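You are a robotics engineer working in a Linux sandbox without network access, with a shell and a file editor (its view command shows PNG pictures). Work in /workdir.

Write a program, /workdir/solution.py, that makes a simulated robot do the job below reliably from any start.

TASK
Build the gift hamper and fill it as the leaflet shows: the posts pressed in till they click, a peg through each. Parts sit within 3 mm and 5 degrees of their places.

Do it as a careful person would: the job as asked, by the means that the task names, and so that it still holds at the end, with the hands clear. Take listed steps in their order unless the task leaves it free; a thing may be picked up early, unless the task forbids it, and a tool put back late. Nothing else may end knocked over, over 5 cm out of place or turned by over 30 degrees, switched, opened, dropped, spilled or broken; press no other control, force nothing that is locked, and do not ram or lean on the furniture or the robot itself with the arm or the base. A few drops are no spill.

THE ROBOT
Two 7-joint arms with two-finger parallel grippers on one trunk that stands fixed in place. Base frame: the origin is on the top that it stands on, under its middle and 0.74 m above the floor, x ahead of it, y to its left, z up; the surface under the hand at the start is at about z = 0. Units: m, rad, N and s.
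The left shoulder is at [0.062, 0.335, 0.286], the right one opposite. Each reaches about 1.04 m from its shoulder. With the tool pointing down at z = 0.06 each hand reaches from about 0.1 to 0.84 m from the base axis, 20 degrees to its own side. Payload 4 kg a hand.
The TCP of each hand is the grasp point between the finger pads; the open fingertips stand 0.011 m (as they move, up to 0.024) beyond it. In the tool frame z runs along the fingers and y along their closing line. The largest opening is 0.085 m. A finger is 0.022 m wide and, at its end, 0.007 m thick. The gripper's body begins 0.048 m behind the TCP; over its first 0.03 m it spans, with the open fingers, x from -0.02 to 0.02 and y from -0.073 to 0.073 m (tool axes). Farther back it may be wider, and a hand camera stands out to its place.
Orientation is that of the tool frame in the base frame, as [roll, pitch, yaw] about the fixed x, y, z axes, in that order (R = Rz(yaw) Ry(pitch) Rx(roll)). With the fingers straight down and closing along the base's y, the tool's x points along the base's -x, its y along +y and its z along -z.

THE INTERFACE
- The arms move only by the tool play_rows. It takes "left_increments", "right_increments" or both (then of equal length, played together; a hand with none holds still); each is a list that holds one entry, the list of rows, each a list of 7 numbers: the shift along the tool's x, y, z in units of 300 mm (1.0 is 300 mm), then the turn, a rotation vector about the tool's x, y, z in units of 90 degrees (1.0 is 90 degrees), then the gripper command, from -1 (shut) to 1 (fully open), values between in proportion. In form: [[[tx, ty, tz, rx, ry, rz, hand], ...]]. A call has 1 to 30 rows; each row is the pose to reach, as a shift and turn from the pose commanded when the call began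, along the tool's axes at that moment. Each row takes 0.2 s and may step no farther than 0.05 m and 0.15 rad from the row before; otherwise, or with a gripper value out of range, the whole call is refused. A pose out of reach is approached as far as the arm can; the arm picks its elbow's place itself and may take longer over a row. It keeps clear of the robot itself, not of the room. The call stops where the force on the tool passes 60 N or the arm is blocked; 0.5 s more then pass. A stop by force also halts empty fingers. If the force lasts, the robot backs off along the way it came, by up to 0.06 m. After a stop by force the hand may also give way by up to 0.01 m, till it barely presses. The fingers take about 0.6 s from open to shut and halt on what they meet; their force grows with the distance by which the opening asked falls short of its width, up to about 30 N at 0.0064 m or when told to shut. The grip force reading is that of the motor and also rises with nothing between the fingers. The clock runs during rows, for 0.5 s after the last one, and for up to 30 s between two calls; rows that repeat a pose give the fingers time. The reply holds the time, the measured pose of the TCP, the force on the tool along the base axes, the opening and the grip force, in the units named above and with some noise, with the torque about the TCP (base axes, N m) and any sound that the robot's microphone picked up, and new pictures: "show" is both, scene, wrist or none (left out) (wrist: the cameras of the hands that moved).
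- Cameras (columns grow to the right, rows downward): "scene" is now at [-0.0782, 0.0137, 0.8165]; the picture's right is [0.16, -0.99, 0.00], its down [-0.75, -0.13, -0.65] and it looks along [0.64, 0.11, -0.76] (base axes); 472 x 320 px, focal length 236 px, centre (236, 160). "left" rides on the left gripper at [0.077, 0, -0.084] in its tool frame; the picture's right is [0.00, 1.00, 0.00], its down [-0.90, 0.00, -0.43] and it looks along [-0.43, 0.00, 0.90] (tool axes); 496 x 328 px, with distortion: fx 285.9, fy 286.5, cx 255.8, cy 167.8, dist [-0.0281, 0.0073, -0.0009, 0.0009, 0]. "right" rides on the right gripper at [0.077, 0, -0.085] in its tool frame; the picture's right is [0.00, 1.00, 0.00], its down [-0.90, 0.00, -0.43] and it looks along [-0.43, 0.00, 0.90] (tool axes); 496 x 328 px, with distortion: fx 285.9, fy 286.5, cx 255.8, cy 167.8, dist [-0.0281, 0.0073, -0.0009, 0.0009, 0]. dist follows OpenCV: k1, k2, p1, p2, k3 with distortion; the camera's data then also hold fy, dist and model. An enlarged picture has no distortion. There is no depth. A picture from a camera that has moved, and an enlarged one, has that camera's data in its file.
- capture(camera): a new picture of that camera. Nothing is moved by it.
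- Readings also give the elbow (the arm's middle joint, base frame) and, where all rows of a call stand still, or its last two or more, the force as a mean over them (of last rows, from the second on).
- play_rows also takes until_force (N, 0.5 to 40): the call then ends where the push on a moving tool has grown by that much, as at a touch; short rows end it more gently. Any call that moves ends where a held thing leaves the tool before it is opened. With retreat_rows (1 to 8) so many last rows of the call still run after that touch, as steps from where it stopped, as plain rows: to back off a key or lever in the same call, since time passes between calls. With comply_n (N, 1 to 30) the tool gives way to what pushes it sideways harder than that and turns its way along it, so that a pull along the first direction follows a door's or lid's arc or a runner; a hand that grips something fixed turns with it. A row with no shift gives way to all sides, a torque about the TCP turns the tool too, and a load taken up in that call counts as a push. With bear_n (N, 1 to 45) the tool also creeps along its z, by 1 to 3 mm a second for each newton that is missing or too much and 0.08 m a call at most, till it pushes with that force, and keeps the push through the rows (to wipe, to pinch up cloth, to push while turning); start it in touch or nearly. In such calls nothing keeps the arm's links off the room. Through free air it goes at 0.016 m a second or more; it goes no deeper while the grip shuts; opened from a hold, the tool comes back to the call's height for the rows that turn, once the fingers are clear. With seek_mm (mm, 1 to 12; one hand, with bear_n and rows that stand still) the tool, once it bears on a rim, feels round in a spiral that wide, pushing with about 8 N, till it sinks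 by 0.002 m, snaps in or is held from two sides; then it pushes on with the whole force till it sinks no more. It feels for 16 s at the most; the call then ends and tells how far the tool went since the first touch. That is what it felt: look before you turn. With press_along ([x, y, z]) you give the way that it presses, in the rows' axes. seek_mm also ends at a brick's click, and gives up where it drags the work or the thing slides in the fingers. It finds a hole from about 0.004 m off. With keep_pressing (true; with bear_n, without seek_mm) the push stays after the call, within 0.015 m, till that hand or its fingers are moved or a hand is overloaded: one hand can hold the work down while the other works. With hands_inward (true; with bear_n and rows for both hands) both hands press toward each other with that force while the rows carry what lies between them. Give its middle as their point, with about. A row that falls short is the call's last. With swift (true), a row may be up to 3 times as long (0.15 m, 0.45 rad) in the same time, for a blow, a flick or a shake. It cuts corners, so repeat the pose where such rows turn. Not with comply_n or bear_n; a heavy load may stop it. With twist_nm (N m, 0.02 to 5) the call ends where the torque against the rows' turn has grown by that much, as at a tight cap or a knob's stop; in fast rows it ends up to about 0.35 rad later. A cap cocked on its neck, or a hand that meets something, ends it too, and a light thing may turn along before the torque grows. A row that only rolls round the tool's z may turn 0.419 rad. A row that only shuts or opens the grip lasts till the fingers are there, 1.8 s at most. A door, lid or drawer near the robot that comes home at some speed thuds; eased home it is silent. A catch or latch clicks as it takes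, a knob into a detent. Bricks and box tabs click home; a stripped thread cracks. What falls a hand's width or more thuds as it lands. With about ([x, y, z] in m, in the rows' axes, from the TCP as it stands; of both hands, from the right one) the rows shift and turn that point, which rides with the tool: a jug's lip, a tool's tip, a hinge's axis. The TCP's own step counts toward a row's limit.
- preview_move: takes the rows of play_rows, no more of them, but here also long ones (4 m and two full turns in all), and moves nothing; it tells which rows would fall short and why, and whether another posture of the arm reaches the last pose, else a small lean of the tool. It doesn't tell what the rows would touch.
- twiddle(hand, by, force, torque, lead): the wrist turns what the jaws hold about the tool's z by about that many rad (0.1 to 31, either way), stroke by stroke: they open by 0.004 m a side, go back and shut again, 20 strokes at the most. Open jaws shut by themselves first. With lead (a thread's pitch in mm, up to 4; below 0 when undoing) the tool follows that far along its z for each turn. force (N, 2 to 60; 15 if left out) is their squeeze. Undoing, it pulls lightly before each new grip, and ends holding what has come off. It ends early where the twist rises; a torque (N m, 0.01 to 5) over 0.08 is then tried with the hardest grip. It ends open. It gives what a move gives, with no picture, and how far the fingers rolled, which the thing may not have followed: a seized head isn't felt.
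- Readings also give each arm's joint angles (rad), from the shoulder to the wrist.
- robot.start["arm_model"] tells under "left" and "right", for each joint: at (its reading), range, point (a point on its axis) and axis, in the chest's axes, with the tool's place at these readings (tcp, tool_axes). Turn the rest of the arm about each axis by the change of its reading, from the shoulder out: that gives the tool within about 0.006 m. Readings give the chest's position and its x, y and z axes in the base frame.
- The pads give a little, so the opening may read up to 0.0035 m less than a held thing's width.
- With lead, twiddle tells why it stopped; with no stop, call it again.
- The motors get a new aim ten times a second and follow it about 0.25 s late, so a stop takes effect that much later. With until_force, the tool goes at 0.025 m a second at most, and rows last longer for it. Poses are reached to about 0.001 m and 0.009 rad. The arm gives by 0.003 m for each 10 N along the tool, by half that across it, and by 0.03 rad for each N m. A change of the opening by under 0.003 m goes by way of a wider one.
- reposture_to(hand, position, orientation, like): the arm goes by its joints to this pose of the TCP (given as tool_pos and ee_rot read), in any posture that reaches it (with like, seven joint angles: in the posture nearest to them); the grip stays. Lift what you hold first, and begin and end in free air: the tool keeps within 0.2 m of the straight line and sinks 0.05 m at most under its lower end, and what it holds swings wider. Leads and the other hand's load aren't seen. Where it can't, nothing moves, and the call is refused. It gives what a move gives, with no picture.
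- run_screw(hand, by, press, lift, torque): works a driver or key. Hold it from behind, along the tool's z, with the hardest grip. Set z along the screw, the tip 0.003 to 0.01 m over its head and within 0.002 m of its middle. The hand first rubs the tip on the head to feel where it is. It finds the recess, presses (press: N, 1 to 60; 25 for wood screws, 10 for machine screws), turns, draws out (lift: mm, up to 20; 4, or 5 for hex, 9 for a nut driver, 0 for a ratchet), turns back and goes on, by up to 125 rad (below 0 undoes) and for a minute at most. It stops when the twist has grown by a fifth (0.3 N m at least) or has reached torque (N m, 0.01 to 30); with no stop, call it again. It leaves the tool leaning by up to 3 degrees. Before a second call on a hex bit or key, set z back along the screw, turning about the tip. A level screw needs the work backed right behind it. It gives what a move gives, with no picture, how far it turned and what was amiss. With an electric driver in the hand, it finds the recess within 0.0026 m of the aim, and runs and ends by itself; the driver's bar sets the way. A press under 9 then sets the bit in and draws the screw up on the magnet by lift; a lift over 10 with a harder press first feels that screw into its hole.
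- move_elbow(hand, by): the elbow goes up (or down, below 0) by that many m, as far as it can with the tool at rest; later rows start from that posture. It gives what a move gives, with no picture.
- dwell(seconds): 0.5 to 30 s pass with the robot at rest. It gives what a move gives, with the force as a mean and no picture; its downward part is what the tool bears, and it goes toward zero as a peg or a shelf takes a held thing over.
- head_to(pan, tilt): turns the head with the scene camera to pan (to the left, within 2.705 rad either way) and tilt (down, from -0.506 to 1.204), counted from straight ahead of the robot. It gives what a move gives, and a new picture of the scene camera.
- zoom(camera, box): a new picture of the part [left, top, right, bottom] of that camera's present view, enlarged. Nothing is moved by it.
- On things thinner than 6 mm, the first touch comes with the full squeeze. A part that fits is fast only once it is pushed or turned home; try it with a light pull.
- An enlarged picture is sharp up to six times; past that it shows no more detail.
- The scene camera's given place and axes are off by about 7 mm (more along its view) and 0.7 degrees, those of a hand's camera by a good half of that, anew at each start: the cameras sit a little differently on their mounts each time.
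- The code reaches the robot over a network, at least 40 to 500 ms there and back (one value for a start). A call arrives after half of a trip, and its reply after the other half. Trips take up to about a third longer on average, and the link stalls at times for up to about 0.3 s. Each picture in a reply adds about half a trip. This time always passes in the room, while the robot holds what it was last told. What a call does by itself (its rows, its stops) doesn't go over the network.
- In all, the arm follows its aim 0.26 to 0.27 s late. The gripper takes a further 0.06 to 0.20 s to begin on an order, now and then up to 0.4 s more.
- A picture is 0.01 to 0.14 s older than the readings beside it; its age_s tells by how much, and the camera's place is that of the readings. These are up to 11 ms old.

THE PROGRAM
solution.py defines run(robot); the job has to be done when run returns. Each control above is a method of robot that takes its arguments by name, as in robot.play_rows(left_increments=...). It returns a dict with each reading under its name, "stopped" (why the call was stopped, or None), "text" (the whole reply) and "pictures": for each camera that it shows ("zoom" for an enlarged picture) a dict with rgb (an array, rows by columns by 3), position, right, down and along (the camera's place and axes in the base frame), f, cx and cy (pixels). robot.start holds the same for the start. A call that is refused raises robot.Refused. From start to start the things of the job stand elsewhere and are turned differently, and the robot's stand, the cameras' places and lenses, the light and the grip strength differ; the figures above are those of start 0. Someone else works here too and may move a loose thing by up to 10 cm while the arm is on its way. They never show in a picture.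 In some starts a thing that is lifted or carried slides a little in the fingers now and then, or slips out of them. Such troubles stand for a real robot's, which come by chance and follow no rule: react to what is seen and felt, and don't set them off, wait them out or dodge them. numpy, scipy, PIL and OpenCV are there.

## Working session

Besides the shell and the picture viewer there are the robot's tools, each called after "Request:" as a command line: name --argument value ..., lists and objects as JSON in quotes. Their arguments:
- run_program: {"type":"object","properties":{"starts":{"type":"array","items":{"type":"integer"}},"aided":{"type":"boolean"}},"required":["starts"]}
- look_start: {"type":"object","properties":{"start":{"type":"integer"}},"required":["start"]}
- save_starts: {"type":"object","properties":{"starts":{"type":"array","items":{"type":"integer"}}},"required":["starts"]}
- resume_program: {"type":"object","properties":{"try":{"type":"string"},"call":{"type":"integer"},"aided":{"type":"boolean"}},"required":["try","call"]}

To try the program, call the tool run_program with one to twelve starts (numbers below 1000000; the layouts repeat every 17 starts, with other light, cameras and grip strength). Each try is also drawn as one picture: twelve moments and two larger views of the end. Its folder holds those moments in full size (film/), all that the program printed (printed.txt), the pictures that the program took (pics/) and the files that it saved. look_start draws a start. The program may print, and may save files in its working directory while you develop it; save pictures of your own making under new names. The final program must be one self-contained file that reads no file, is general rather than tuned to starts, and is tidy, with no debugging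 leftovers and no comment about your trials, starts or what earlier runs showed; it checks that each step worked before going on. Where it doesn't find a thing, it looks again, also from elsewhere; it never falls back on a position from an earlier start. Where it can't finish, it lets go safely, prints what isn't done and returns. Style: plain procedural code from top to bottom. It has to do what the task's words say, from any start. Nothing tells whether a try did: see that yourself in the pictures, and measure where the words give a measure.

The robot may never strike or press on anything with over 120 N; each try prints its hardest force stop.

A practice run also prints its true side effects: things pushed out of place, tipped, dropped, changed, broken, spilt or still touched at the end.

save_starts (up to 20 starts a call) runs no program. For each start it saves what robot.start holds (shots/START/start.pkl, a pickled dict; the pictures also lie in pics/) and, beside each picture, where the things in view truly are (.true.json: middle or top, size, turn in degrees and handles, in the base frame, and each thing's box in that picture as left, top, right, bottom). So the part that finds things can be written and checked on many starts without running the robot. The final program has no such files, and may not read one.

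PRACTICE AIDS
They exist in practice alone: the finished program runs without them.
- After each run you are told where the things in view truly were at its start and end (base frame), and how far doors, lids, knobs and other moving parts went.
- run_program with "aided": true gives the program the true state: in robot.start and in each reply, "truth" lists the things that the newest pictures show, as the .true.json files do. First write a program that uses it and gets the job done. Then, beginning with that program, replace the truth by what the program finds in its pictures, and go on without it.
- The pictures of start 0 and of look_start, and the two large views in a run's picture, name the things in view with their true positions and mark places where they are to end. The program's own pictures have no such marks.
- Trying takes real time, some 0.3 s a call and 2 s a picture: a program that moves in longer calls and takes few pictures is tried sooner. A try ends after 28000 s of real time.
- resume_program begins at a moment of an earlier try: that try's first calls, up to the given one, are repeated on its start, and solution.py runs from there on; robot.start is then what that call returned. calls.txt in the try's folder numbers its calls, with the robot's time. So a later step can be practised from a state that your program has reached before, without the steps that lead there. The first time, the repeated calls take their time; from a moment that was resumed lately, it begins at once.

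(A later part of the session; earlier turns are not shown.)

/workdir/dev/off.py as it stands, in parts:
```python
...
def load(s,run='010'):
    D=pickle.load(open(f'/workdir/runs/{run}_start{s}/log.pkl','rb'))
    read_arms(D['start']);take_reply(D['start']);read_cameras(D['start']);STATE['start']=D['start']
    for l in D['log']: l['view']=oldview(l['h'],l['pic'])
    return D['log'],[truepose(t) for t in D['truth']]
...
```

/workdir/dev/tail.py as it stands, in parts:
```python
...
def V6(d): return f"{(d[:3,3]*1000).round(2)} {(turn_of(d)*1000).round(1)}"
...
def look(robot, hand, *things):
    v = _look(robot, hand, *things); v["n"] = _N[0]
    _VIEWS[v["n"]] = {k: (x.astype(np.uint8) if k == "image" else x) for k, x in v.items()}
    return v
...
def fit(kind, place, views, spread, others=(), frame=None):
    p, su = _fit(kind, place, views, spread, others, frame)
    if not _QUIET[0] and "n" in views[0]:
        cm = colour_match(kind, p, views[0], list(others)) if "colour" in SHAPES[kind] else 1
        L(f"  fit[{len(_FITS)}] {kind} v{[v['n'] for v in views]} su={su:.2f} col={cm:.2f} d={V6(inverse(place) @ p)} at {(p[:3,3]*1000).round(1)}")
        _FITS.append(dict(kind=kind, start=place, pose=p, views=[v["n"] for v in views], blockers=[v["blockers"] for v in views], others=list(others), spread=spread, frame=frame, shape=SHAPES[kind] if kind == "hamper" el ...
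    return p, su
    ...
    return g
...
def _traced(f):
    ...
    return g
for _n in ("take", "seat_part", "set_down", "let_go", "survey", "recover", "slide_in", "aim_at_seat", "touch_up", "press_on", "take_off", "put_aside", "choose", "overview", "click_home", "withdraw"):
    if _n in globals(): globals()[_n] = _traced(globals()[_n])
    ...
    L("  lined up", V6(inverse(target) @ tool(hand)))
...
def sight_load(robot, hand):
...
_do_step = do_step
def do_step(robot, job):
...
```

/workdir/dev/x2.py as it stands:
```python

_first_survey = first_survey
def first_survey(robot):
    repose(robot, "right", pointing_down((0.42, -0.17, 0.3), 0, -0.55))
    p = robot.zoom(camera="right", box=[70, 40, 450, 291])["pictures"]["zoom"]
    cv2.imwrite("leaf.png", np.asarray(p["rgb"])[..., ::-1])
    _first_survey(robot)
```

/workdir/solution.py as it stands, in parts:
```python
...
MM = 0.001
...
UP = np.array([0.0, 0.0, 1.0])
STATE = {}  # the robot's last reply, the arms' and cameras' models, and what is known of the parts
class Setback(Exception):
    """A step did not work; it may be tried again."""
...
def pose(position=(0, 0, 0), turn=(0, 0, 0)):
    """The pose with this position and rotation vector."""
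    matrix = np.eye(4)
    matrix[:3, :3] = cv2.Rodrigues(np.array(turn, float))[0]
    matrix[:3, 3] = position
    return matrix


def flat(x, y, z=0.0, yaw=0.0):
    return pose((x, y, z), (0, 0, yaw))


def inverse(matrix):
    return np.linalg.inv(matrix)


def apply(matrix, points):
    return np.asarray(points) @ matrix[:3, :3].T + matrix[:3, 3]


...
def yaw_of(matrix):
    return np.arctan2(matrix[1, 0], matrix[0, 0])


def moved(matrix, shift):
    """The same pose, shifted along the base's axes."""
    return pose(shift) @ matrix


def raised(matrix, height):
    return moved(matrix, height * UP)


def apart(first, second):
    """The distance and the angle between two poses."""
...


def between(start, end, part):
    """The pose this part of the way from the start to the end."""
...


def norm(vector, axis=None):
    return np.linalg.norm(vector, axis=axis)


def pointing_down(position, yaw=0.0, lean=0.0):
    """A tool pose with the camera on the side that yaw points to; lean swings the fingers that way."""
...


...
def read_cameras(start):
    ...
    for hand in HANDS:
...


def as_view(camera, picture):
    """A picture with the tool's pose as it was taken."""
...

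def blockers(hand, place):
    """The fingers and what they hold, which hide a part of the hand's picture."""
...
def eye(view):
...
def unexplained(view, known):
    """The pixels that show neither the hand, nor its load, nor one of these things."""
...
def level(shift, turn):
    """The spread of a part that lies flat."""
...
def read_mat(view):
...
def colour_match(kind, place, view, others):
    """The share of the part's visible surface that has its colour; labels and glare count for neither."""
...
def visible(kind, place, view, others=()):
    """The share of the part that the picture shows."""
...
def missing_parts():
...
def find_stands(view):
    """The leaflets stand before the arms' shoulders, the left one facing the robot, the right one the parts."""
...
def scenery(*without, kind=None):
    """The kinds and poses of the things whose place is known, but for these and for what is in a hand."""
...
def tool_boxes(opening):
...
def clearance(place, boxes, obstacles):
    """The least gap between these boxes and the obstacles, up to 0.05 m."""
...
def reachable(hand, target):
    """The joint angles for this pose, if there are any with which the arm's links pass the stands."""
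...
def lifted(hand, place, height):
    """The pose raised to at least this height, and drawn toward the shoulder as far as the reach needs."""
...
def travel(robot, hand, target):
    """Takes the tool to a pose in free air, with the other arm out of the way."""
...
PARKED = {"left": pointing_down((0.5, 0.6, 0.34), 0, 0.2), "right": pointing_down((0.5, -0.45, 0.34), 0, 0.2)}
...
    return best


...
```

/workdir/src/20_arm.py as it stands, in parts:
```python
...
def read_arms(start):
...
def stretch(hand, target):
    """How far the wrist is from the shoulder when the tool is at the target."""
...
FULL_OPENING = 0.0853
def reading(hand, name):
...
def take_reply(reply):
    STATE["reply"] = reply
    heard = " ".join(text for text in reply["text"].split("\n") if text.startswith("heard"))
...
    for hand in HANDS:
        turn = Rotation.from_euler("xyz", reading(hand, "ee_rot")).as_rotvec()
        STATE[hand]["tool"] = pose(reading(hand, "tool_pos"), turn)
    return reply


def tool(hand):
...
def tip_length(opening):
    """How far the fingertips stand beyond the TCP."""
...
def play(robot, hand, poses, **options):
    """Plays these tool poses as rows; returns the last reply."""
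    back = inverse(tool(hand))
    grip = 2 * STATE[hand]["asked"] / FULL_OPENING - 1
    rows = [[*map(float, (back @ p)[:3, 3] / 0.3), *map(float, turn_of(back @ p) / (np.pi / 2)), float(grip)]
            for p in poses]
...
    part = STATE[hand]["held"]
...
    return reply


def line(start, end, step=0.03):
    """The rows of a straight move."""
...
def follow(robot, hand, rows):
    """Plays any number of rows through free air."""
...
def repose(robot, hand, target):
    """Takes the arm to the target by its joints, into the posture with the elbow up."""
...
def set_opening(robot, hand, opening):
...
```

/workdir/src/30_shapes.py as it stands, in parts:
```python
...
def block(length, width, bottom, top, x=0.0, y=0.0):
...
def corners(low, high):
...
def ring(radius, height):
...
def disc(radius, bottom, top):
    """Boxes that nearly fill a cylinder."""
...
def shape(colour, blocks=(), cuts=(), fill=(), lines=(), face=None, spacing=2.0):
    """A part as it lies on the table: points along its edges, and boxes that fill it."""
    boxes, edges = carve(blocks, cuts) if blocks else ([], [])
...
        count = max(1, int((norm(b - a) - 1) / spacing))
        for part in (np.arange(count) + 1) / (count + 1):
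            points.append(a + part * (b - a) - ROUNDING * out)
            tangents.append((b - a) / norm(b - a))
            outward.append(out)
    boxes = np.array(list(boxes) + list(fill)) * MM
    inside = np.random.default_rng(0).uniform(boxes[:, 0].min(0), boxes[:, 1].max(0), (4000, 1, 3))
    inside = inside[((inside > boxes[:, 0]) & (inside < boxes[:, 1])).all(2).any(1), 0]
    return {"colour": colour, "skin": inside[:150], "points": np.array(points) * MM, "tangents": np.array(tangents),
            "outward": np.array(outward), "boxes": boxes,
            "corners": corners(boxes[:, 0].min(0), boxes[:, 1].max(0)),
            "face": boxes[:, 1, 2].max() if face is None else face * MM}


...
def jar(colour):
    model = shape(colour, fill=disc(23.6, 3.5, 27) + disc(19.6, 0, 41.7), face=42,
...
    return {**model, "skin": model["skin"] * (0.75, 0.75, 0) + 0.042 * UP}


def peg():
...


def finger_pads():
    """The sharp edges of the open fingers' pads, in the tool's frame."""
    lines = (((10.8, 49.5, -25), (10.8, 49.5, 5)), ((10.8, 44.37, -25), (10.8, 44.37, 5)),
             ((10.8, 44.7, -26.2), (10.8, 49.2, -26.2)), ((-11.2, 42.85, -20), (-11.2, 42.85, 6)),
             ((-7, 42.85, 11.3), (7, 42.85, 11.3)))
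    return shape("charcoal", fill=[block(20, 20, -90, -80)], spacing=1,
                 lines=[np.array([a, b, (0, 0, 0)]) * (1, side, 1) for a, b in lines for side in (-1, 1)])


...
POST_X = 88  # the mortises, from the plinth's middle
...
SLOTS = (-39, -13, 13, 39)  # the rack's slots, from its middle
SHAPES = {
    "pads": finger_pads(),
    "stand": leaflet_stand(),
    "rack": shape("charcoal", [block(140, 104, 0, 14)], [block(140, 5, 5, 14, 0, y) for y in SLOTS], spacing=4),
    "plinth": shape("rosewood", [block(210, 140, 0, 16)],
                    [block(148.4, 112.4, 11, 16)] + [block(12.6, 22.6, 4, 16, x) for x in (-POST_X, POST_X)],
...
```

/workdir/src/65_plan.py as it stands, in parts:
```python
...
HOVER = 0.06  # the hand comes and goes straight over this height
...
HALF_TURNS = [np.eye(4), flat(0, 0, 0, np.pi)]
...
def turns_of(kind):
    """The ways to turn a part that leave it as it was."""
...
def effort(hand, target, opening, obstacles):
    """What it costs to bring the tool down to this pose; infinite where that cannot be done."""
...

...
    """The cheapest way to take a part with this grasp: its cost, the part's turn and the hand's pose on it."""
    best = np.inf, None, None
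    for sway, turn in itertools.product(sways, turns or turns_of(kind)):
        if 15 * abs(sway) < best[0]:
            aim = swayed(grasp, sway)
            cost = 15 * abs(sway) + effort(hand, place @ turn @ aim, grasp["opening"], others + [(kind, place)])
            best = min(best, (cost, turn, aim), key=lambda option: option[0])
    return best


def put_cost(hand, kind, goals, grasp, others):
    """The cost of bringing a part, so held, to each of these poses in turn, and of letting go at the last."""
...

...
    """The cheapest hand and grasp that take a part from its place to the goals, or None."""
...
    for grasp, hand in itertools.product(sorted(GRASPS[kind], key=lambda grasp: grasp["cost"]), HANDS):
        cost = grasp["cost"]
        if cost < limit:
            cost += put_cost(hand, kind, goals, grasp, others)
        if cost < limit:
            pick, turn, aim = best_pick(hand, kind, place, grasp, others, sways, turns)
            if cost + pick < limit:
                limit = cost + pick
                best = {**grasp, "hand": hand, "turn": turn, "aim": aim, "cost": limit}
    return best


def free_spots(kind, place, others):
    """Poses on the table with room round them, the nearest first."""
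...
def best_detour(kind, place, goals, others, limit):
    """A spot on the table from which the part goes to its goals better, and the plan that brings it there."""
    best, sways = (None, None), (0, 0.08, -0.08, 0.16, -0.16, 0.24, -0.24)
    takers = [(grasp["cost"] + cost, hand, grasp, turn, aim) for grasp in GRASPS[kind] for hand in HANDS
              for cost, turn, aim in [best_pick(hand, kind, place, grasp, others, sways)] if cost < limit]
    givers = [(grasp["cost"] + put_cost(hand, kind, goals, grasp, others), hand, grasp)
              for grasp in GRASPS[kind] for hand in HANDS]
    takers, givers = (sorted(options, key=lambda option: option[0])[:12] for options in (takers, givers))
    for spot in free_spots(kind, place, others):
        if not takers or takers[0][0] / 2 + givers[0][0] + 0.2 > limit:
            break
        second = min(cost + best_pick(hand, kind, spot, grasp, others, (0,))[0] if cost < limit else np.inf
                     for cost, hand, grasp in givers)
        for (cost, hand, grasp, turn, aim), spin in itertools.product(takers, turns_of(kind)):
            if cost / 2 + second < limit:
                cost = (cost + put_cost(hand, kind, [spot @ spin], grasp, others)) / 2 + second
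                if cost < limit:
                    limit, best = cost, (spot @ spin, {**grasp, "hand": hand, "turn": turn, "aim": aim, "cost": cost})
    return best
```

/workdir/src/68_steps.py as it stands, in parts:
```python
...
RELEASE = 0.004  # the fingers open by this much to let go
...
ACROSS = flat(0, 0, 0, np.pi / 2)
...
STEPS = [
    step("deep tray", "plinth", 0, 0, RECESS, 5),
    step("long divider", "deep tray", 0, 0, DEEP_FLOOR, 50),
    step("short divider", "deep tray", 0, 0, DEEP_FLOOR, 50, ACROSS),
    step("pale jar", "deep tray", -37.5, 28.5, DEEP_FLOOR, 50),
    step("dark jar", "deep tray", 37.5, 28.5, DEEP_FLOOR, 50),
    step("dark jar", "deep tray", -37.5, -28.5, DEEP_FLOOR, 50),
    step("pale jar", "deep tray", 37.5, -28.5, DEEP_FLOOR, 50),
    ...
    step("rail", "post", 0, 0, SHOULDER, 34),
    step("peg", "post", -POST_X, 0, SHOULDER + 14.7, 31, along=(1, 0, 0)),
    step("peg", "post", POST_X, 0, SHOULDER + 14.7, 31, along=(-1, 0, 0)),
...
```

```bash
cd /workdir && python3 - <<'E'
def sub(f,a,b):
    s=open(f).read(); assert a in s,(f,a); open(f,'w').write(s.replace(a,b))
S='src/30_shapes.py'
sub(S,'lines=ring(20, 42), face=42)','face=42,\n                  lines=ring(20, 42) + ring(20.1, 33) + ring(24, 3.5))')
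sub(S,'fill=disc(24, 0, 30) + disc(19.6, 30, 41.7)','fill=disc(23.6, 3.5, 27) + disc(19.6, 0, 41.7)')
sub(S,'''def finger_pads():''','''def peg():
    """A square bar with tapered tips."""
    half, tip = 4.65, 2.8
    eighth = (((0, half, half), (19.6, half, half), (0, 1, 1)), ((19.6, half, half), (25, tip, tip), (0.3, 1, 1)),
              ((25, 0, tip), (25, tip, tip), (1, 0, 1)), ((25, tip, 0), (25, tip, tip), (1, 1, 0)))
    return shape("bamboo", fill=[block(39, 9, 0, 9), block(50, 5.4, 1.8, 7.2)], spacing=0.7,
                 lines=[np.multiply(edge, signs) + np.outer((4.5, 4.5, 0), UP)
                        for edge in eighth for signs in itertools.product((-1, 1), repeat=3)])


def finger_pads():''')
sub(S,'''shape("bamboo", [block(38, 9, 0, 9), block(50, 5, 2, 7)], spacing=1)''','peg()')
sub(S,'''    points, tangents, outward, edge_of = [], [], [], []
    for number, (a, b, out) in enumerate(edges + list(lines)):''','''    points, tangents, outward = [], [], []
    for a, b, out in edges + list(lines):''')
sub(S,'''            edge_of.append(number)
''','')
sub(S,'''"outward": np.array(outward), "edge": np.array(edge_of), "boxes"''','''"outward": np.array(outward), "boxes"''')
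T='src/68_steps.py'
sub(T,'-37, 29','-37.5, 28.5');sub(T,' 37, 29',' 37.5, 28.5');sub(T,'-37, -29','-37.5, -28.5');sub(T,' 37, -29',' 37.5, -28.5')
sub(T,'SHOULDER + 14.6','SHOULDER + 14.7')
A='src/20_arm.py'
sub(A,'''    STATE["reply"] = reply
''','''    STATE["reply"] = reply
    heard = " ".join(text for text in reply["text"].split("\\n") if text.startswith("heard"))
    STATE["clicked"] = STATE.get("clicked") or "snap" in heard or "click" in heard
''')
sub(A,'''    return take_reply(robot.play_rows(**{hand + "_increments": [rows]}, **options))
''','''    reply = take_reply(robot.play_rows(**{hand + "_increments": [rows]}, **options))
    part = STATE[hand]["held"]
    if part and reading(hand, "opening") < 0.0015:
        part["pose"], STATE[hand]["held"] = None, None
        raise Setback(f"the {part['kind']} slipped out of the fingers")
    return reply
''')
E
cat > src/70_sight.py <<'E'


# ---------------------------------------------------------------- keeping track of the parts

LARGE = ("plinth", "deep tray", "shallow tray", "lid", "rack", "rail", "post", "red bar", "green bar", "blue bar")
SMALL = ("dark jar", "pale jar", "peg")
OUTSIDE = ("plinth", "deep tray", "shallow tray", "lid", "post", "rail")  # what shows of the hamper
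LOOKOUTS = ([("right", pointing_down((0.58, y, 0.34), 0, 0.38)) for y in (0.0, -0.28)]
            + [("left", pointing_down((0.58, y, 0.34), 0, 0.38)) for y in (0.52, 0.26)],
            [("right", pointing_down((0.6, y, 0.25), 0, 0.25)) for y in (-0.38, -0.14)]
            + [("left", pointing_down((0.6, y, 0.25), 0, 0.25)) for y in (0.6, 0.38, 0.12)])


def first_survey(robot):
    """Looks the table over, finds the parts, and finds how the cameras sit on the hands."""
    find_stands(as_view("scene", robot.start["pictures"]["scene"]))
    views = []
    for hand, place in LOOKOUTS[0][2], LOOKOUTS[0][0]:
        repose(robot, hand, place)
    for hand, place in LOOKOUTS[0]:
        follow(robot, hand, line(tool(hand), place) + [place])
        views.append(look(robot, hand))
    for view in views[::2]:
        read_mat(view)
        seat_camera(view)
    detect(views, LARGE)
    found = [part for part in STATE["parts"] if part["pose"] is not None and part["kind"] in LARGE]
    for part, place in zip(found, fit_mounts([(part["kind"], part["pose"]) for part in found], views)):
        part["pose"] = place
    detect(views, SMALL)
    detect_dividers(views)
    STATE["working"] = "left"


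def survey(robot, lookouts):
    """Looks the table over again: forgets what is no longer there, and seeks what is missing."""
    views = []
    for hand, place in lookouts:
        travel(robot, hand, place)
        set_opening(robot, hand, FULL_OPENING)
        views.append(look(robot, hand))
    for part in STATE["parts"]:
        if part["pose"] is not None and not part["built"] and part["kind"] != "stand":
            if any(visible(part["kind"], part["pose"], view, scenery(part)) > 0.5 for view in views):
                if judge(part["kind"], part["pose"], views, scenery(part))[1] < 0.15:
                    part["pose"] = None
    if built():
        find_hamper(views)
    detect(views, LARGE)
    detect(views, SMALL)
    detect_dividers(views)


def seen_well(kind, place, support, view, others):
    return support > 0.55 or support > 0.35 and colour_match(kind, place, view, others) > 0.4


def sight(robot, hand, part, spread):
    """Measures a loose part anew; it counts as missing if it is not there."""
    kind, others = part["kind"], scenery(part)
    view = look(robot, hand, (kind, part["pose"]))
    place, support = fit(kind, part["pose"], [view], level(spread, 10 * spread), others)
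    if not seen_well(kind, place, support, view, others):
        part["pose"] = None
        raise Setback(f"the {kind} is not where it was")
    part["pose"] = place


def fit_simply(kind, place, view, spreads, others, frame=None):
    """The fit with the narrowest of the spreads, unless a wider one explains the picture clearly better."""
    best = None, -1
    for spread in spreads:
        found = fit(kind, place, [view], spread, others, frame)
        if found[1] > best[1] + 0.07:
            best = found
    return best


def sight_load(robot, hand):
    """Measures how the part lies in the fingers; returns the picture, with the part masked."""
    view, kind = look(robot, hand), STATE[hand]["held"]["kind"]
    bare = {**view, "blockers": view["blockers"][:1]}
    pads = view["tool"] @ pose((0, 0, tip_length(reading(hand, "opening")) - 0.007))
    swing_of = 0.5 if "divider" in kind else 15  # a divider is seen on edge, which hides its swing
    spreads = [(0.0007, 0.0004, 0.0004, 0.004, 0.005, 0.004)] + [
        (slide, 0.0004, slide, 0.008, swing_of * slide, 0.006) for slide in (0.002, 0.006)]
    place, support = fit_simply(kind, load_pose(hand), bare, spreads, scenery(), pads)
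    if not seen_well(kind, place, support, bare, []):
        raise Setback(f"the {kind} does not lie in the fingers as it should")
    STATE[hand]["in hand"] = inverse(view["tool"]) @ place
    view["blockers"] = blockers(hand, view["tool"])
    view["clear"] = cv2.erode(unexplained(view, []), np.ones((7, 7)))
    return view


def built(*kinds):
    return [part for part in STATE["parts"] if part["built"] and (part["kind"] in kinds or not kinds)]


def hamper():
    return built("plinth")[0]["pose"]


def put_hamper(place):
    for part in built():
        part["pose"] = place @ part["seat"]


def add_to_hamper(part, seat):
    """Notes the part as built in, and draws the hamper's shape anew."""
    part.update(built=True, seat=seat)
    put_hamper(hamper())
    pieces = [(SHAPES[piece["kind"]], piece["seat"]) for piece in built(*OUTSIDE)]
    boxes = np.concatenate([np.sort(apply(at, model["boxes"]), 1) for model, at in pieces])
    SHAPES["hamper"] = {"boxes": boxes, "corners": corners(boxes.min((0, 1)), boxes.max((0, 1))),
                        **{key: np.concatenate([apply(at, model[key]) for model, at in pieces])
                           for key in ("points", "skin")},
                        **{key: np.concatenate([model[key] @ at[:3, :3].T for model, at in pieces])
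                           for key in ("tangents", "outward")}}


def level_hamper():
    return flat(*hamper()[:2, 3], 0, yaw_of(hamper()))


def find_hamper(views):
    """Seeks the hamper round its last place, if it is no longer there."""
    view = max(views, key=lambda view: visible("hamper", hamper(), view) - apart(view["tool"], hamper())[0])
    others = scenery(*built(*OUTSIDE))
    place, support = fit("hamper", level_hamper(), [view], level(0.004, 0.03), others)
    if support < 0.6:
        shifts = np.linspace(-0.1, 0.1, 9)
        starts = [moved(level_hamper(), (x, y, 0)) @ flat(0, 0, 0, yaw)
                  for x in shifts for y in shifts for yaw in (-0.25, 0, 0.25)]
        fits = [fit("hamper", start, [view], level(0.01, 0.09)) for start in starts if visible("hamper", start, view) > 0.6]
        place, support = max(fits + [(place, support)], key=lambda result: result[1])
    if support > 0.45:
        put_hamper(place)


def sight_hamper(views, spread):
    """Measures the hamper anew as a whole."""
    place, support = fit("hamper", level_hamper(), views, (spread, spread, 0.0005, 0.002, 0.002, 6 * spread),
                         scenery(*built(*OUTSIDE)))
    if support < 0.55:
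        raise Setback("the hamper is not where it was")
    put_hamper(place)


def overview(robot, hand, target):
    """A picture of the hamper from over a pose of the hand, or as little turned from it as the arm allows."""
    for turn in (0, 0.5, -0.5, 1, -1, np.pi / 2, -np.pi / 2, np.pi):
        place = hamper() @ flat(0, 0, 0, turn) @ inverse(hamper()) @ target @ pose((0.025, 0, 0))
        place = lifted(hand, place, max(target[2, 3] + 0.1, 0.2))
        if reachable(hand, place) is not None and clearance(place, tool_boxes(FULL_OPENING), scenery()) > 0.01:
            travel(robot, hand, place)
            set_opening(robot, hand, FULL_OPENING)
            return look(robot, hand, ("hamper", hamper()), ("hamper", raised(hamper(), 0.06)))
    raise Setback("the arm cannot look at the hamper")


def sight_seat(views, job):
    """Where the step's part has to go, by the very parts that it goes into."""
    mates = built(job["mate"])
    if job["kind"] == "peg":
        mates = [min(mates, key=lambda mate: apart(mate["seat"], job["seat"])[0])]
    spread = (0.0007, 0.0007, 0.0004, 0.001, 0.001, 0.005)
    places = [fit(mate["kind"], mate["pose"], views, spread, scenery(mate))[0] for mate in mates]
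    if job["kind"] == "rail":
        first, second = (apply(place, POST_TOP) for place in places)
        way = (second - first) * np.sign((second - first) @ hamper()[:3, 0])
        return flat(*(first + second)[:2] / 2, (hamper() @ job["seat"])[2, 3], np.arctan2(way[1], way[0]))
    return places[0] @ inverse(mates[0]["seat"]) @ job["seat"]


def sight_seated(robot, hand, part, job, target):
    """Measures a part that was let go in its seat; returns how far its farthest corner is from its place."""
    kind = part["kind"]
    if "divider" in kind:
        target = hamper() @ ACROSS @ inverse(hamper()) @ target
    view = overview(robot, hand, target)
    sight_hamper([view], 0.002)
    seat = hamper() @ job["seat"]
    spreads = [(0.001, 0.001, 0.0004, 0.003, 0.003, 0.008), (0.002, 0.002, 0.003, 0.03, 0.03, 0.02)]
    results = [fit_simply(kind, start, view, spreads, scenery(part)) for start in (seat, part["pose"])]
    place, support = results[results[1][1] > results[0][1] + 0.07]
    if not seen_well(kind, place, support, view, scenery(part)):
        part["pose"] = None
        raise Setback(f"the {kind} is not seen in its place")
    part["pose"], bounds = place, SHAPES[kind]["corners"]
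    return norm(apply(place, bounds) - apply(seat, bounds), 1).max()
E
cat > src/80_handle.py <<'E'


# ---------------------------------------------------------------- taking and putting down

def load_pose(hand):
    return tool(hand) @ STATE[hand]["in hand"]


def holding_at(hand, place):
    """The tool's pose that has the held part at this pose."""
    return place @ inverse(STATE[hand]["in hand"])


def shift_to(robot, hand, target):
    follow(robot, hand, line(tool(hand), target, 0.015) + [target])


def line_up(robot, hand, target, points, tolerance, way=UP):
    """Moves to the target till these points of the tool's frame are in their places, seen along the way."""
    for attempt in range(10):
        shift_to(robot, hand, between(tool(hand), target, 0.7 if attempt else 1))
        miss = norm(np.cross(apply(tool(hand), points) - apply(target, points), way), 1).max()
        if miss < tolerance * (1 + attempt / 6):
            break


def feel(robot, hand, shift, force, step=0.002):
    """Moves by the shift, gently, till it meets this force; tells whether it did."""
    rows = line(tool(hand), moved(tool(hand), shift), max(step, norm(shift) / 28))
    return bool(play(robot, hand, rows, until_force=force)["stopped"])


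def seek(robot, hand, way, width=2):
    """Feels round on a rim till the held part sinks in."""
    along = (tool(hand)[:3, :3].T @ way).tolist()
    play(robot, hand, [tool(hand)] * 3, bear_n=8, press_along=along, seek_mm=width)


def grip(robot, part, plan):
    """Comes down on the part, measuring it on the way, and shuts the fingers on it."""
    hand, kind = plan["hand"], part["kind"]
    part["pose"] = part["pose"] @ plan["turn"]
    set_opening(robot, hand, plan["opening"])
    travel(robot, hand, raised(part["pose"] @ plan["aim"], HOVER))
    sight(robot, hand, part, 0.004)
    tips = apply(part["pose"] @ plan["aim"], (0, 0, tip_length(plan["width"])))
    depth = min(0.03, apply(part["pose"], SHAPES[kind]["corners"])[:, 2].max() - tips[2] + 0.011)
    shift_to(robot, hand, raised(part["pose"] @ plan["aim"], depth))
    sight(robot, hand, part, 0.0015)
    aim = part["pose"] @ plan["aim"]
    line_up(robot, hand, raised(aim, depth), [(0, 0, 0.02), (0.04, 0, 0.02)], 0.0007)
    if feel(robot, hand, (aim - tool(hand))[2, 3] * UP, 5, 0.003):
        if (tool(hand) - aim)[2, 3] > 0.003:
            raise Setback(f"the fingers met something over the {kind}")
        shift_to(robot, hand, raised(tool(hand), 0.0008))
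    set_opening(robot, hand, 0.0)
    if not -0.004 < reading(hand, "opening") - plan["width"] < 0.004 or reading(hand, "opening") < 0.002:
        set_opening(robot, hand, plan["opening"])
        raise Setback(f"the fingers did not close on the {kind}")
    in_hand = inverse(plan["pose"])
    in_hand[[0, 2], 3] += (inverse(tool(hand)) @ aim)[[0, 2], 3]
    STATE[hand].update({"held": part, "in hand": in_hand, "width": plan["width"], "planned": in_hand})


def take(robot, part, plan):
    """Grips the part, lifts it and measures it in the hand."""
    hand = plan["hand"]
    grip(robot, part, plan)
    low, top = raised(tool(hand), 0.02), raised(part["pose"] @ plan["aim"], HOVER)
    follow(robot, hand, line(tool(hand), low, 0.007) + line(low, top, 0.015) + [top])
    sight_load(robot, hand)


def let_go(robot, hand):
    """Opens the fingers a little and draws the hand up and away."""
    part = STATE[hand]["held"]
    part["pose"], STATE[hand]["held"] = load_pose(hand), None
    set_opening(robot, hand, STATE[hand]["width"] + RELEASE)
    low, top = raised(tool(hand), 0.02), lifted(hand, tool(hand), tool(hand)[2, 3] + HOVER)
    follow(robot, hand, line(tool(hand), low, 0.01) + line(low, top, 0.02))


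def set_down(robot, hand, spot):
    """Puts the held part down on the table, or back in the rack."""
    part = STATE[hand]["held"]
    travel(robot, hand, raised(holding_at(hand, spot), 0.04))
    try:
        sight_load(robot, hand)
        height = 0.011
    except Setback:
        height = 0.04
    points = apply(STATE[hand]["in hand"], SHAPES[part["kind"]]["corners"])
    line_up(robot, hand, raised(holding_at(hand, spot), height), points, 0.0004 if "divider" in part["kind"] else 0.002)
    feel(robot, hand, -(height + 0.002) * UP, 3, 0.0015)
    if "divider" in part["kind"] and (load_pose(hand) - spot)[2, 3] > 0.003:
        seek(robot, hand, -UP, 3)
    let_go(robot, hand)
    part["pose"] = spot


def put_aside(robot, hand):
    """Sets the held part down where it came from, or else on a free spot."""
    part, others = STATE[hand]["held"], scenery()
    kind, grasp = part["kind"], {"pose": inverse(STATE[hand]["in hand"]), "width": STATE[hand]["width"]}
    spots = [part["pose"]] * (not on_hamper(part)) + free_spots(kind, load_pose(hand), others)
    for spot, turn in itertools.product(spots, turns_of(kind)):
        if put_cost(hand, kind, [raised(spot @ turn, 0.002)], grasp, others) < 3:
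            return set_down(robot, hand, spot @ turn)
    raise Setback(f"there is no room to put the {kind} down")


def on_hamper(part):
    return clearance(part["pose"], SHAPES[part["kind"]]["boxes"], [("hamper", hamper())]) < 0.003 < part["pose"][2, 3]


# ---------------------------------------------------------------- seating

def goals_of(job):
    """The poses through which the part is led at the end, in the base frame."""
    seat, way = raised(hamper() @ job["seat"], job["drop"]), hamper()[:3, :3] @ job["along"]
    return [seat] if job["along"][2] else [moved(seat, -way * part * job["way"]) for part in (1, 0.5, 0)]


def aim_at_seat(robot, hand, job, views):
    """Brings the held part just before its seat; returns the seat's pose."""
    kind, way = job["kind"], hamper()[:3, :3] @ job["along"]
    before = pose(-way * (job["way"] + 0.0015))
    for move, height in ((travel, 0.035), (shift_to, 0.003)):
        if np.any(np.array(apart(STATE[hand]["in hand"], STATE[hand]["planned"])) > (0.004, 0.06)):
            grasp = {"pose": inverse(STATE[hand]["in hand"]), "width": STATE[hand]["width"]}
            if put_cost(hand, kind, [raised(goal, 0.001) for goal in goals_of(job)], grasp, scenery()) == np.inf:
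                raise Setback(f"the {kind} has slid too far in the fingers")
        move(robot, hand, raised(holding_at(hand, before @ hamper() @ job["seat"]), height))
        views = views + [sight_load(robot, hand)]
    sight_hamper(views, 0.001)
    seat = sight_seat(views, job)
    points = apply(STATE[hand]["in hand"], SHAPES[kind]["corners"])
    tolerance = 0.0007 if "jar" in kind or "bar" in kind or kind == "peg" else 0.0004
    line_up(robot, hand, holding_at(hand, before @ seat), points, tolerance, way)
    return seat


def slide_in(robot, hand, job, seat, may_seek):
    """Pushes the held part to its seat; tells whether it got there."""
    kind, way = job["kind"], hamper()[:3, :3] @ job["along"]
    beyond = 0 if job["drop"] or kind == "peg" else 0.0015
    entered, home = job["way"] - job["drop"] - 0.0015, 0.004 if kind == "post" else 0.0015

    def left():
        return (seat - load_pose(hand))[:3, 3] @ way - job["drop"]

    feel(robot, hand, way * (left() - entered + 0.002), 3, 0.001)
    if left() > entered and may_seek:
        seek(robot, hand, way)
    for attempt in range(4):
        if left() > entered:
            return False
        if attempt % 2 and kind in ("peg", "rail", "post"):
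            seek(robot, hand, way)
        feel(robot, hand, way * (left() + beyond), 6)
        if left() < home:
            return True
    return False


def seat_part(robot, hand, job, views):
    """Brings the held part into its seat and lets go."""
    kind, way = job["kind"], hamper()[:3, :3] @ job["along"]
    for attempt in range(5):
        seat = aim_at_seat(robot, hand, job, views)
        start = tool(hand)
        if slide_in(robot, hand, job, seat, attempt > 1):
            break
        if "divider" in kind and apart(start, tool(hand))[0] > 0.01:
            break  # drawn back, a divider that has caught in its grooves would lift the tray
        shift_to(robot, hand, moved(tool(hand), way * ((start - tool(hand))[:3, 3] @ way - 0.005)))
    else:
        raise Setback(f"the {kind} did not go in")
    if kind == "post" and not STATE["clicked"]:
        feel(robot, hand, way * 0.01, 28, 0.001)
    let_go(robot, hand)


def press_on(robot, point, force, travel_most):
    """Presses down on a point with the shut fingertips, by so far at most; returns the height that they got to."""
    options = [(effort(hand, raised(target, 0.008), 0.0, scenery()) + 3 * lean, hand, target)
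               for hand in HANDS for yaw in yaw_of(hamper()) + np.arange(4) * np.pi / 2 for lean in (0, 0.15, 0.3)
               for target in [pointing_down(point, yaw, lean) @ pose((0, 0, -tip_length(0.0)))]]
    cost, hand, target = min(options, key=lambda option: option[0])
    if cost == np.inf:
        raise Setback("no hand can press there")
    set_opening(robot, hand, 0.0)
    travel(robot, hand, raised(target, 0.03))
    line_up(robot, hand, raised(target, 0.006), [(0, 0, 0.02)], 0.0008)
    feel(robot, hand, -0.006 * UP - travel_most * UP, force, 0.001)
    reached = point[2] + (tool(hand) - target)[2, 3]
    shift_to(robot, hand, raised(target, 0.03))
    return reached


def touch_up(robot, part, job):
    """Moves a part that is in its seat, but not quite home, the rest of the way."""
    kind, seat = part["kind"], hamper() @ job["seat"]
    if kind == "peg":
        plan = best_plan(kind, part["pose"], [part["pose"], seat], scenery(part), turns=[np.eye(4)])
        if plan is None:
            raise Setback("the peg cannot be gripped again")
        grip(robot, part, plan)
        way = hamper()[:3, 0]
        feel(robot, plan["hand"], way * ((seat - load_pose(plan["hand"]))[:3, 3] @ way), 15, 0.001)
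        let_go(robot, plan["hand"])
    elif "divider" in kind or "bar" in kind or kind == "rail":
        length, _, height = SHAPES[kind]["corners"].max(0)
        ends = apply(part["pose"], [(side * (length - 0.034), 0, height) for side in (-1, 1)])
        point = ends[ends[:, 2].argmax()]
        press_on(robot, point, 8, point[2] - seat[2, 3] - height + 0.002)


def click_home(robot, part, job):
    """Presses on the post's top, unless it has clicked already."""
    if not STATE["clicked"]:
        reached = press_on(robot, apply(part["pose"], POST_TOP), 35, 0.016)
        if not STATE["clicked"] and reached > apply(job["seat"], POST_TOP)[2] + 0.001:
            raise Setback("the post did not click home")
E
cat > src/90_main.py <<'E'


# ---------------------------------------------------------------- the job

TRIES = 6


def loose(kind):
    return [part for part in STATE["parts"] if part["kind"] == kind and not part["built"] and part["pose"] is not None]


def take_off(robot, part):
    """Lifts a part that sits amiss off the hamper, and puts it on the table."""
    plan = best_plan(part["kind"], part["pose"], [part["pose"]], scenery(part))
    if plan is None:
        raise Setback(f"the {part['kind']} cannot be lifted off the hamper")
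    take(robot, part, plan)
    put_aside(robot, plan["hand"])


def choose(robot, job):
    """A part for the step and the plan to take it by; it is first moved on the table if that helps."""
    kind, goals = job["kind"], goals_of(job)
    for part in loose(kind):
        if on_hamper(part):
            take_off(robot, part)
    if not loose(kind):
        raise Setback(f"no {kind} was found")
    sways = (0, 0.04, -0.04, 0.08, -0.08) if "divider" in kind else (0,)
    plans = [(part, best_plan(kind, part["pose"], goals, scenery(part), sways)) for part in loose(kind)]
    part, plan = min(plans, key=lambda option: option[1]["cost"] if option[1] else 99 + option[0]["pose"][0, 3])
    if (plan is None or plan["cost"] > 2) and "divider" not in kind:
        spot, first = best_detour(kind, part["pose"], goals, scenery(part), plan["cost"] - 1 if plan else 20)
        if first:
            take(robot, part, first)
            set_down(robot, first["hand"], spot)
            plan = best_plan(kind, part["pose"], goals, scenery(part))
    if plan is None:
        raise Setback(f"no way was found to take the {kind}")
    return part, plan


def do_step(robot, job):
    """Fetches the step's part, seats it, and checks that it sits in its place."""
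    part, plan = choose(robot, job)
    hand, target = plan["hand"], goals_of(job)[0] @ plan["pose"]
    views = [overview(robot, hand, target)]
    sight_hamper(views, 0.003)
    take(robot, part, plan)
    STATE["clicked"] = False
    seat_part(robot, hand, job, views)
    for attempt in range(4):
        miss = sight_seated(robot, hand, part, job, target)
        if job["kind"] == "post":
            click_home(robot, part, job)
        if job["kind"] == "post" or miss < (0.0018 if job["kind"] == "peg" else 0.003):
            return add_to_hamper(part, job["seat"])
        if attempt < 3:
            touch_up(robot, part, job)
    raise Setback(f"the {job['kind']} does not sit in its place")


def recover(robot, attempt):
    """Empties the hands and looks the table over again, each time from other places."""
    for hand in HANDS:
        if STATE[hand]["held"]:
            put_aside(robot, hand)
    survey(robot, LOOKOUTS[attempt % 2])


def begin(robot):
    """Finds the parts and takes the plinth as the hamper's base."""
    read_arms(robot.start)
    take_reply(robot.start)
    read_cameras(robot.start)
    STATE["parts"] = [{"kind": kind, "pose": None, "built": False}
                      for kind in ["plinth", "rack"] + [job["kind"] for job in STEPS]]
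    first_survey(robot)
    if missing_parts():
        survey(robot, LOOKOUTS[1])
    plinth = STATE["parts"][0]
    if plinth["pose"] is None:
        raise Setback("the plinth was not found")
    if plinth["pose"][:2, 0] @ (-1, 1) < 0:
        plinth["pose"] = plinth["pose"] @ HALF_TURNS[1]
    add_to_hamper(plinth, np.eye(4))


def persist(robot, job):
    """Tries a step till it has worked; tells whether it has."""
    for attempt in range(TRIES):
        try:
            if attempt:
                recover(robot, attempt - 1)
            do_step(robot, job)
            return True
        except (Setback, robot.Refused) as setback:
            print(f"Setback with the {job['kind']}: {setback}.")
    return False


def withdraw(robot):
    """Puts down what the hands still hold, and takes them away from the work."""
    for hand in HANDS:
        try:
            if STATE[hand]["held"]:
                put_aside(robot, hand)
            if STATE["working"] == hand:
                travel(robot, hand, PARKED[hand])
        except (Setback, robot.Refused) as setback:
            print(f"The {hand} hand could not withdraw: {setback}.")


def run(robot):
    STATE["working"] = None
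    to_do = list(STEPS)
    try:
        begin(robot)
        while to_do and persist(robot, to_do[0]):
            to_do.pop(0)
    except (Setback, robot.Refused) as setback:
        print(f"The work could not begin: {setback}.")
    withdraw(robot)
    print("Not done: " + ", ".join(job["kind"] for job in to_do) + "." if to_do else "The hamper is built and filled.")
E
python3 - <<'E'
def sub(f,a,b):
    s=open(f).read(); assert a in s,(f,a); open(f,'w').write(s.replace(a,b))
P='/workdir/src/65_plan.py'
sub(P,'def best_pick(hand, kind, place, grasp, others, sways):','def best_pick(hand, kind, place, grasp, others, sways, turns=None):')
sub(P,'itertools.product(sways, turns_of(kind)):','itertools.product(sways, turns or turns_of(kind)):')
sub(P,'def best_plan(kind, place, goals, others, sways=(0,), limit=np.inf):','def best_plan(kind, place, goals, others, sways=(0,), turns=None):')
sub(P,'''    best = None
    for grasp, hand''','''    best, limit = None, np.inf
    for grasp, hand''')
sub(P,'best_pick(hand, kind, place, grasp, others, sways)\n            if cost + pick','best_pick(hand, kind, place, grasp, others, sways, turns)\n            if cost + pick')
sub('/workdir/src/30_shapes.py','SLOTS = (','POST_TOP = np.array([93, 0, 6]) * MM\nSLOTS = (')
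sub('/workdir/dev/tail.py','"check_seated", "survey", "click_post", "recover", "slide_in", "aim_at_seat"','"survey", "recover", "slide_in", "aim_at_seat", "touch_up", "press_on", "take_off", "put_aside", "choose", "overview", "click_home", "withdraw"')
sub('/workdir/dev/tail.py','_do_step = do_step','''_sight_seated = sight_seated
def sight_seated(robot, hand, part, job, target):
    m = _sight_seated(robot, hand, part, job, target)
    L(f" SEATED {part['kind']} miss={m*1000:.1f}", V6(inverse(hamper() @ job["seat"]) @ part["pose"])); return m
_sight_load = sight_load
def sight_load(robot, hand):
    b = STATE[hand]["in hand"]; v = _sight_load(robot, hand)
    L(f" LOAD moved {apart(b, STATE[hand]['in hand'])[0]*1000:.1f}mm {apart(b, STATE[hand]['in hand'])[1]*1000:.0f}mrad", V6(inverse(b) @ STATE[hand]["in hand"])); return v
_survey = survey
def survey(robot, lookouts):
    L("  missing before", [p["kind"] for p in missing_parts()])
    _survey(robot, lookouts)
    L("  missing after", [p["kind"] for p in missing_parts()])
_do_step = do_step''')
sub('/workdir/dev/tail.py','detect, detect_dividers, fit_mounts, seat_camera = map(_quiet, (detect, detect_dividers, fit_mounts, seat_camera))','detect, detect_dividers, fit_mounts, seat_camera, judge, find_hamper = map(_quiet, (detect, detect_dividers, fit_mounts, seat_camera, judge, find_hamper))')
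sub('/workdir/dev/tail.py','if "skin" in SHAPES[kind] else 1','if "colour" in SHAPES[kind] else 1')
E
./mk.sh dev/tail.py dev/x2.py; python3 -m pyflakes solution.py 2>/dev/null | head; export OMP_NUM_THREADS=1; python3 - <<'E'
exec(open('/workdir/dev/off.py').read())
STATE.update(pickle.load(open('/workdir/dev/state0.pkl','rb')))
for L in LOOKOUTS: print([reachable(h,p) is not None for h,p in L],[round(stretch(h,p),3) for h,p in L])
D=pickle.load(open('/workdir/runs/014_start5/log.pkl','rb'));print([ (k,c[2][k]) for c in D['calls'] for k in c[2] if 'heard' in k or 'sound' in k][:3])
E
```

```text
[True, True, True, True] [np.float64(0.625), np.float64(0.531), np.float64(0.56), np.float64(0.534)]
[True, True, True, True, True] [np.float64(0.533), np.float64(0.565), np.float64(0.594), np.float64(0.534), np.float64(0.573)]
[('heard', 'snap'), ('heard', 'snap')]
```

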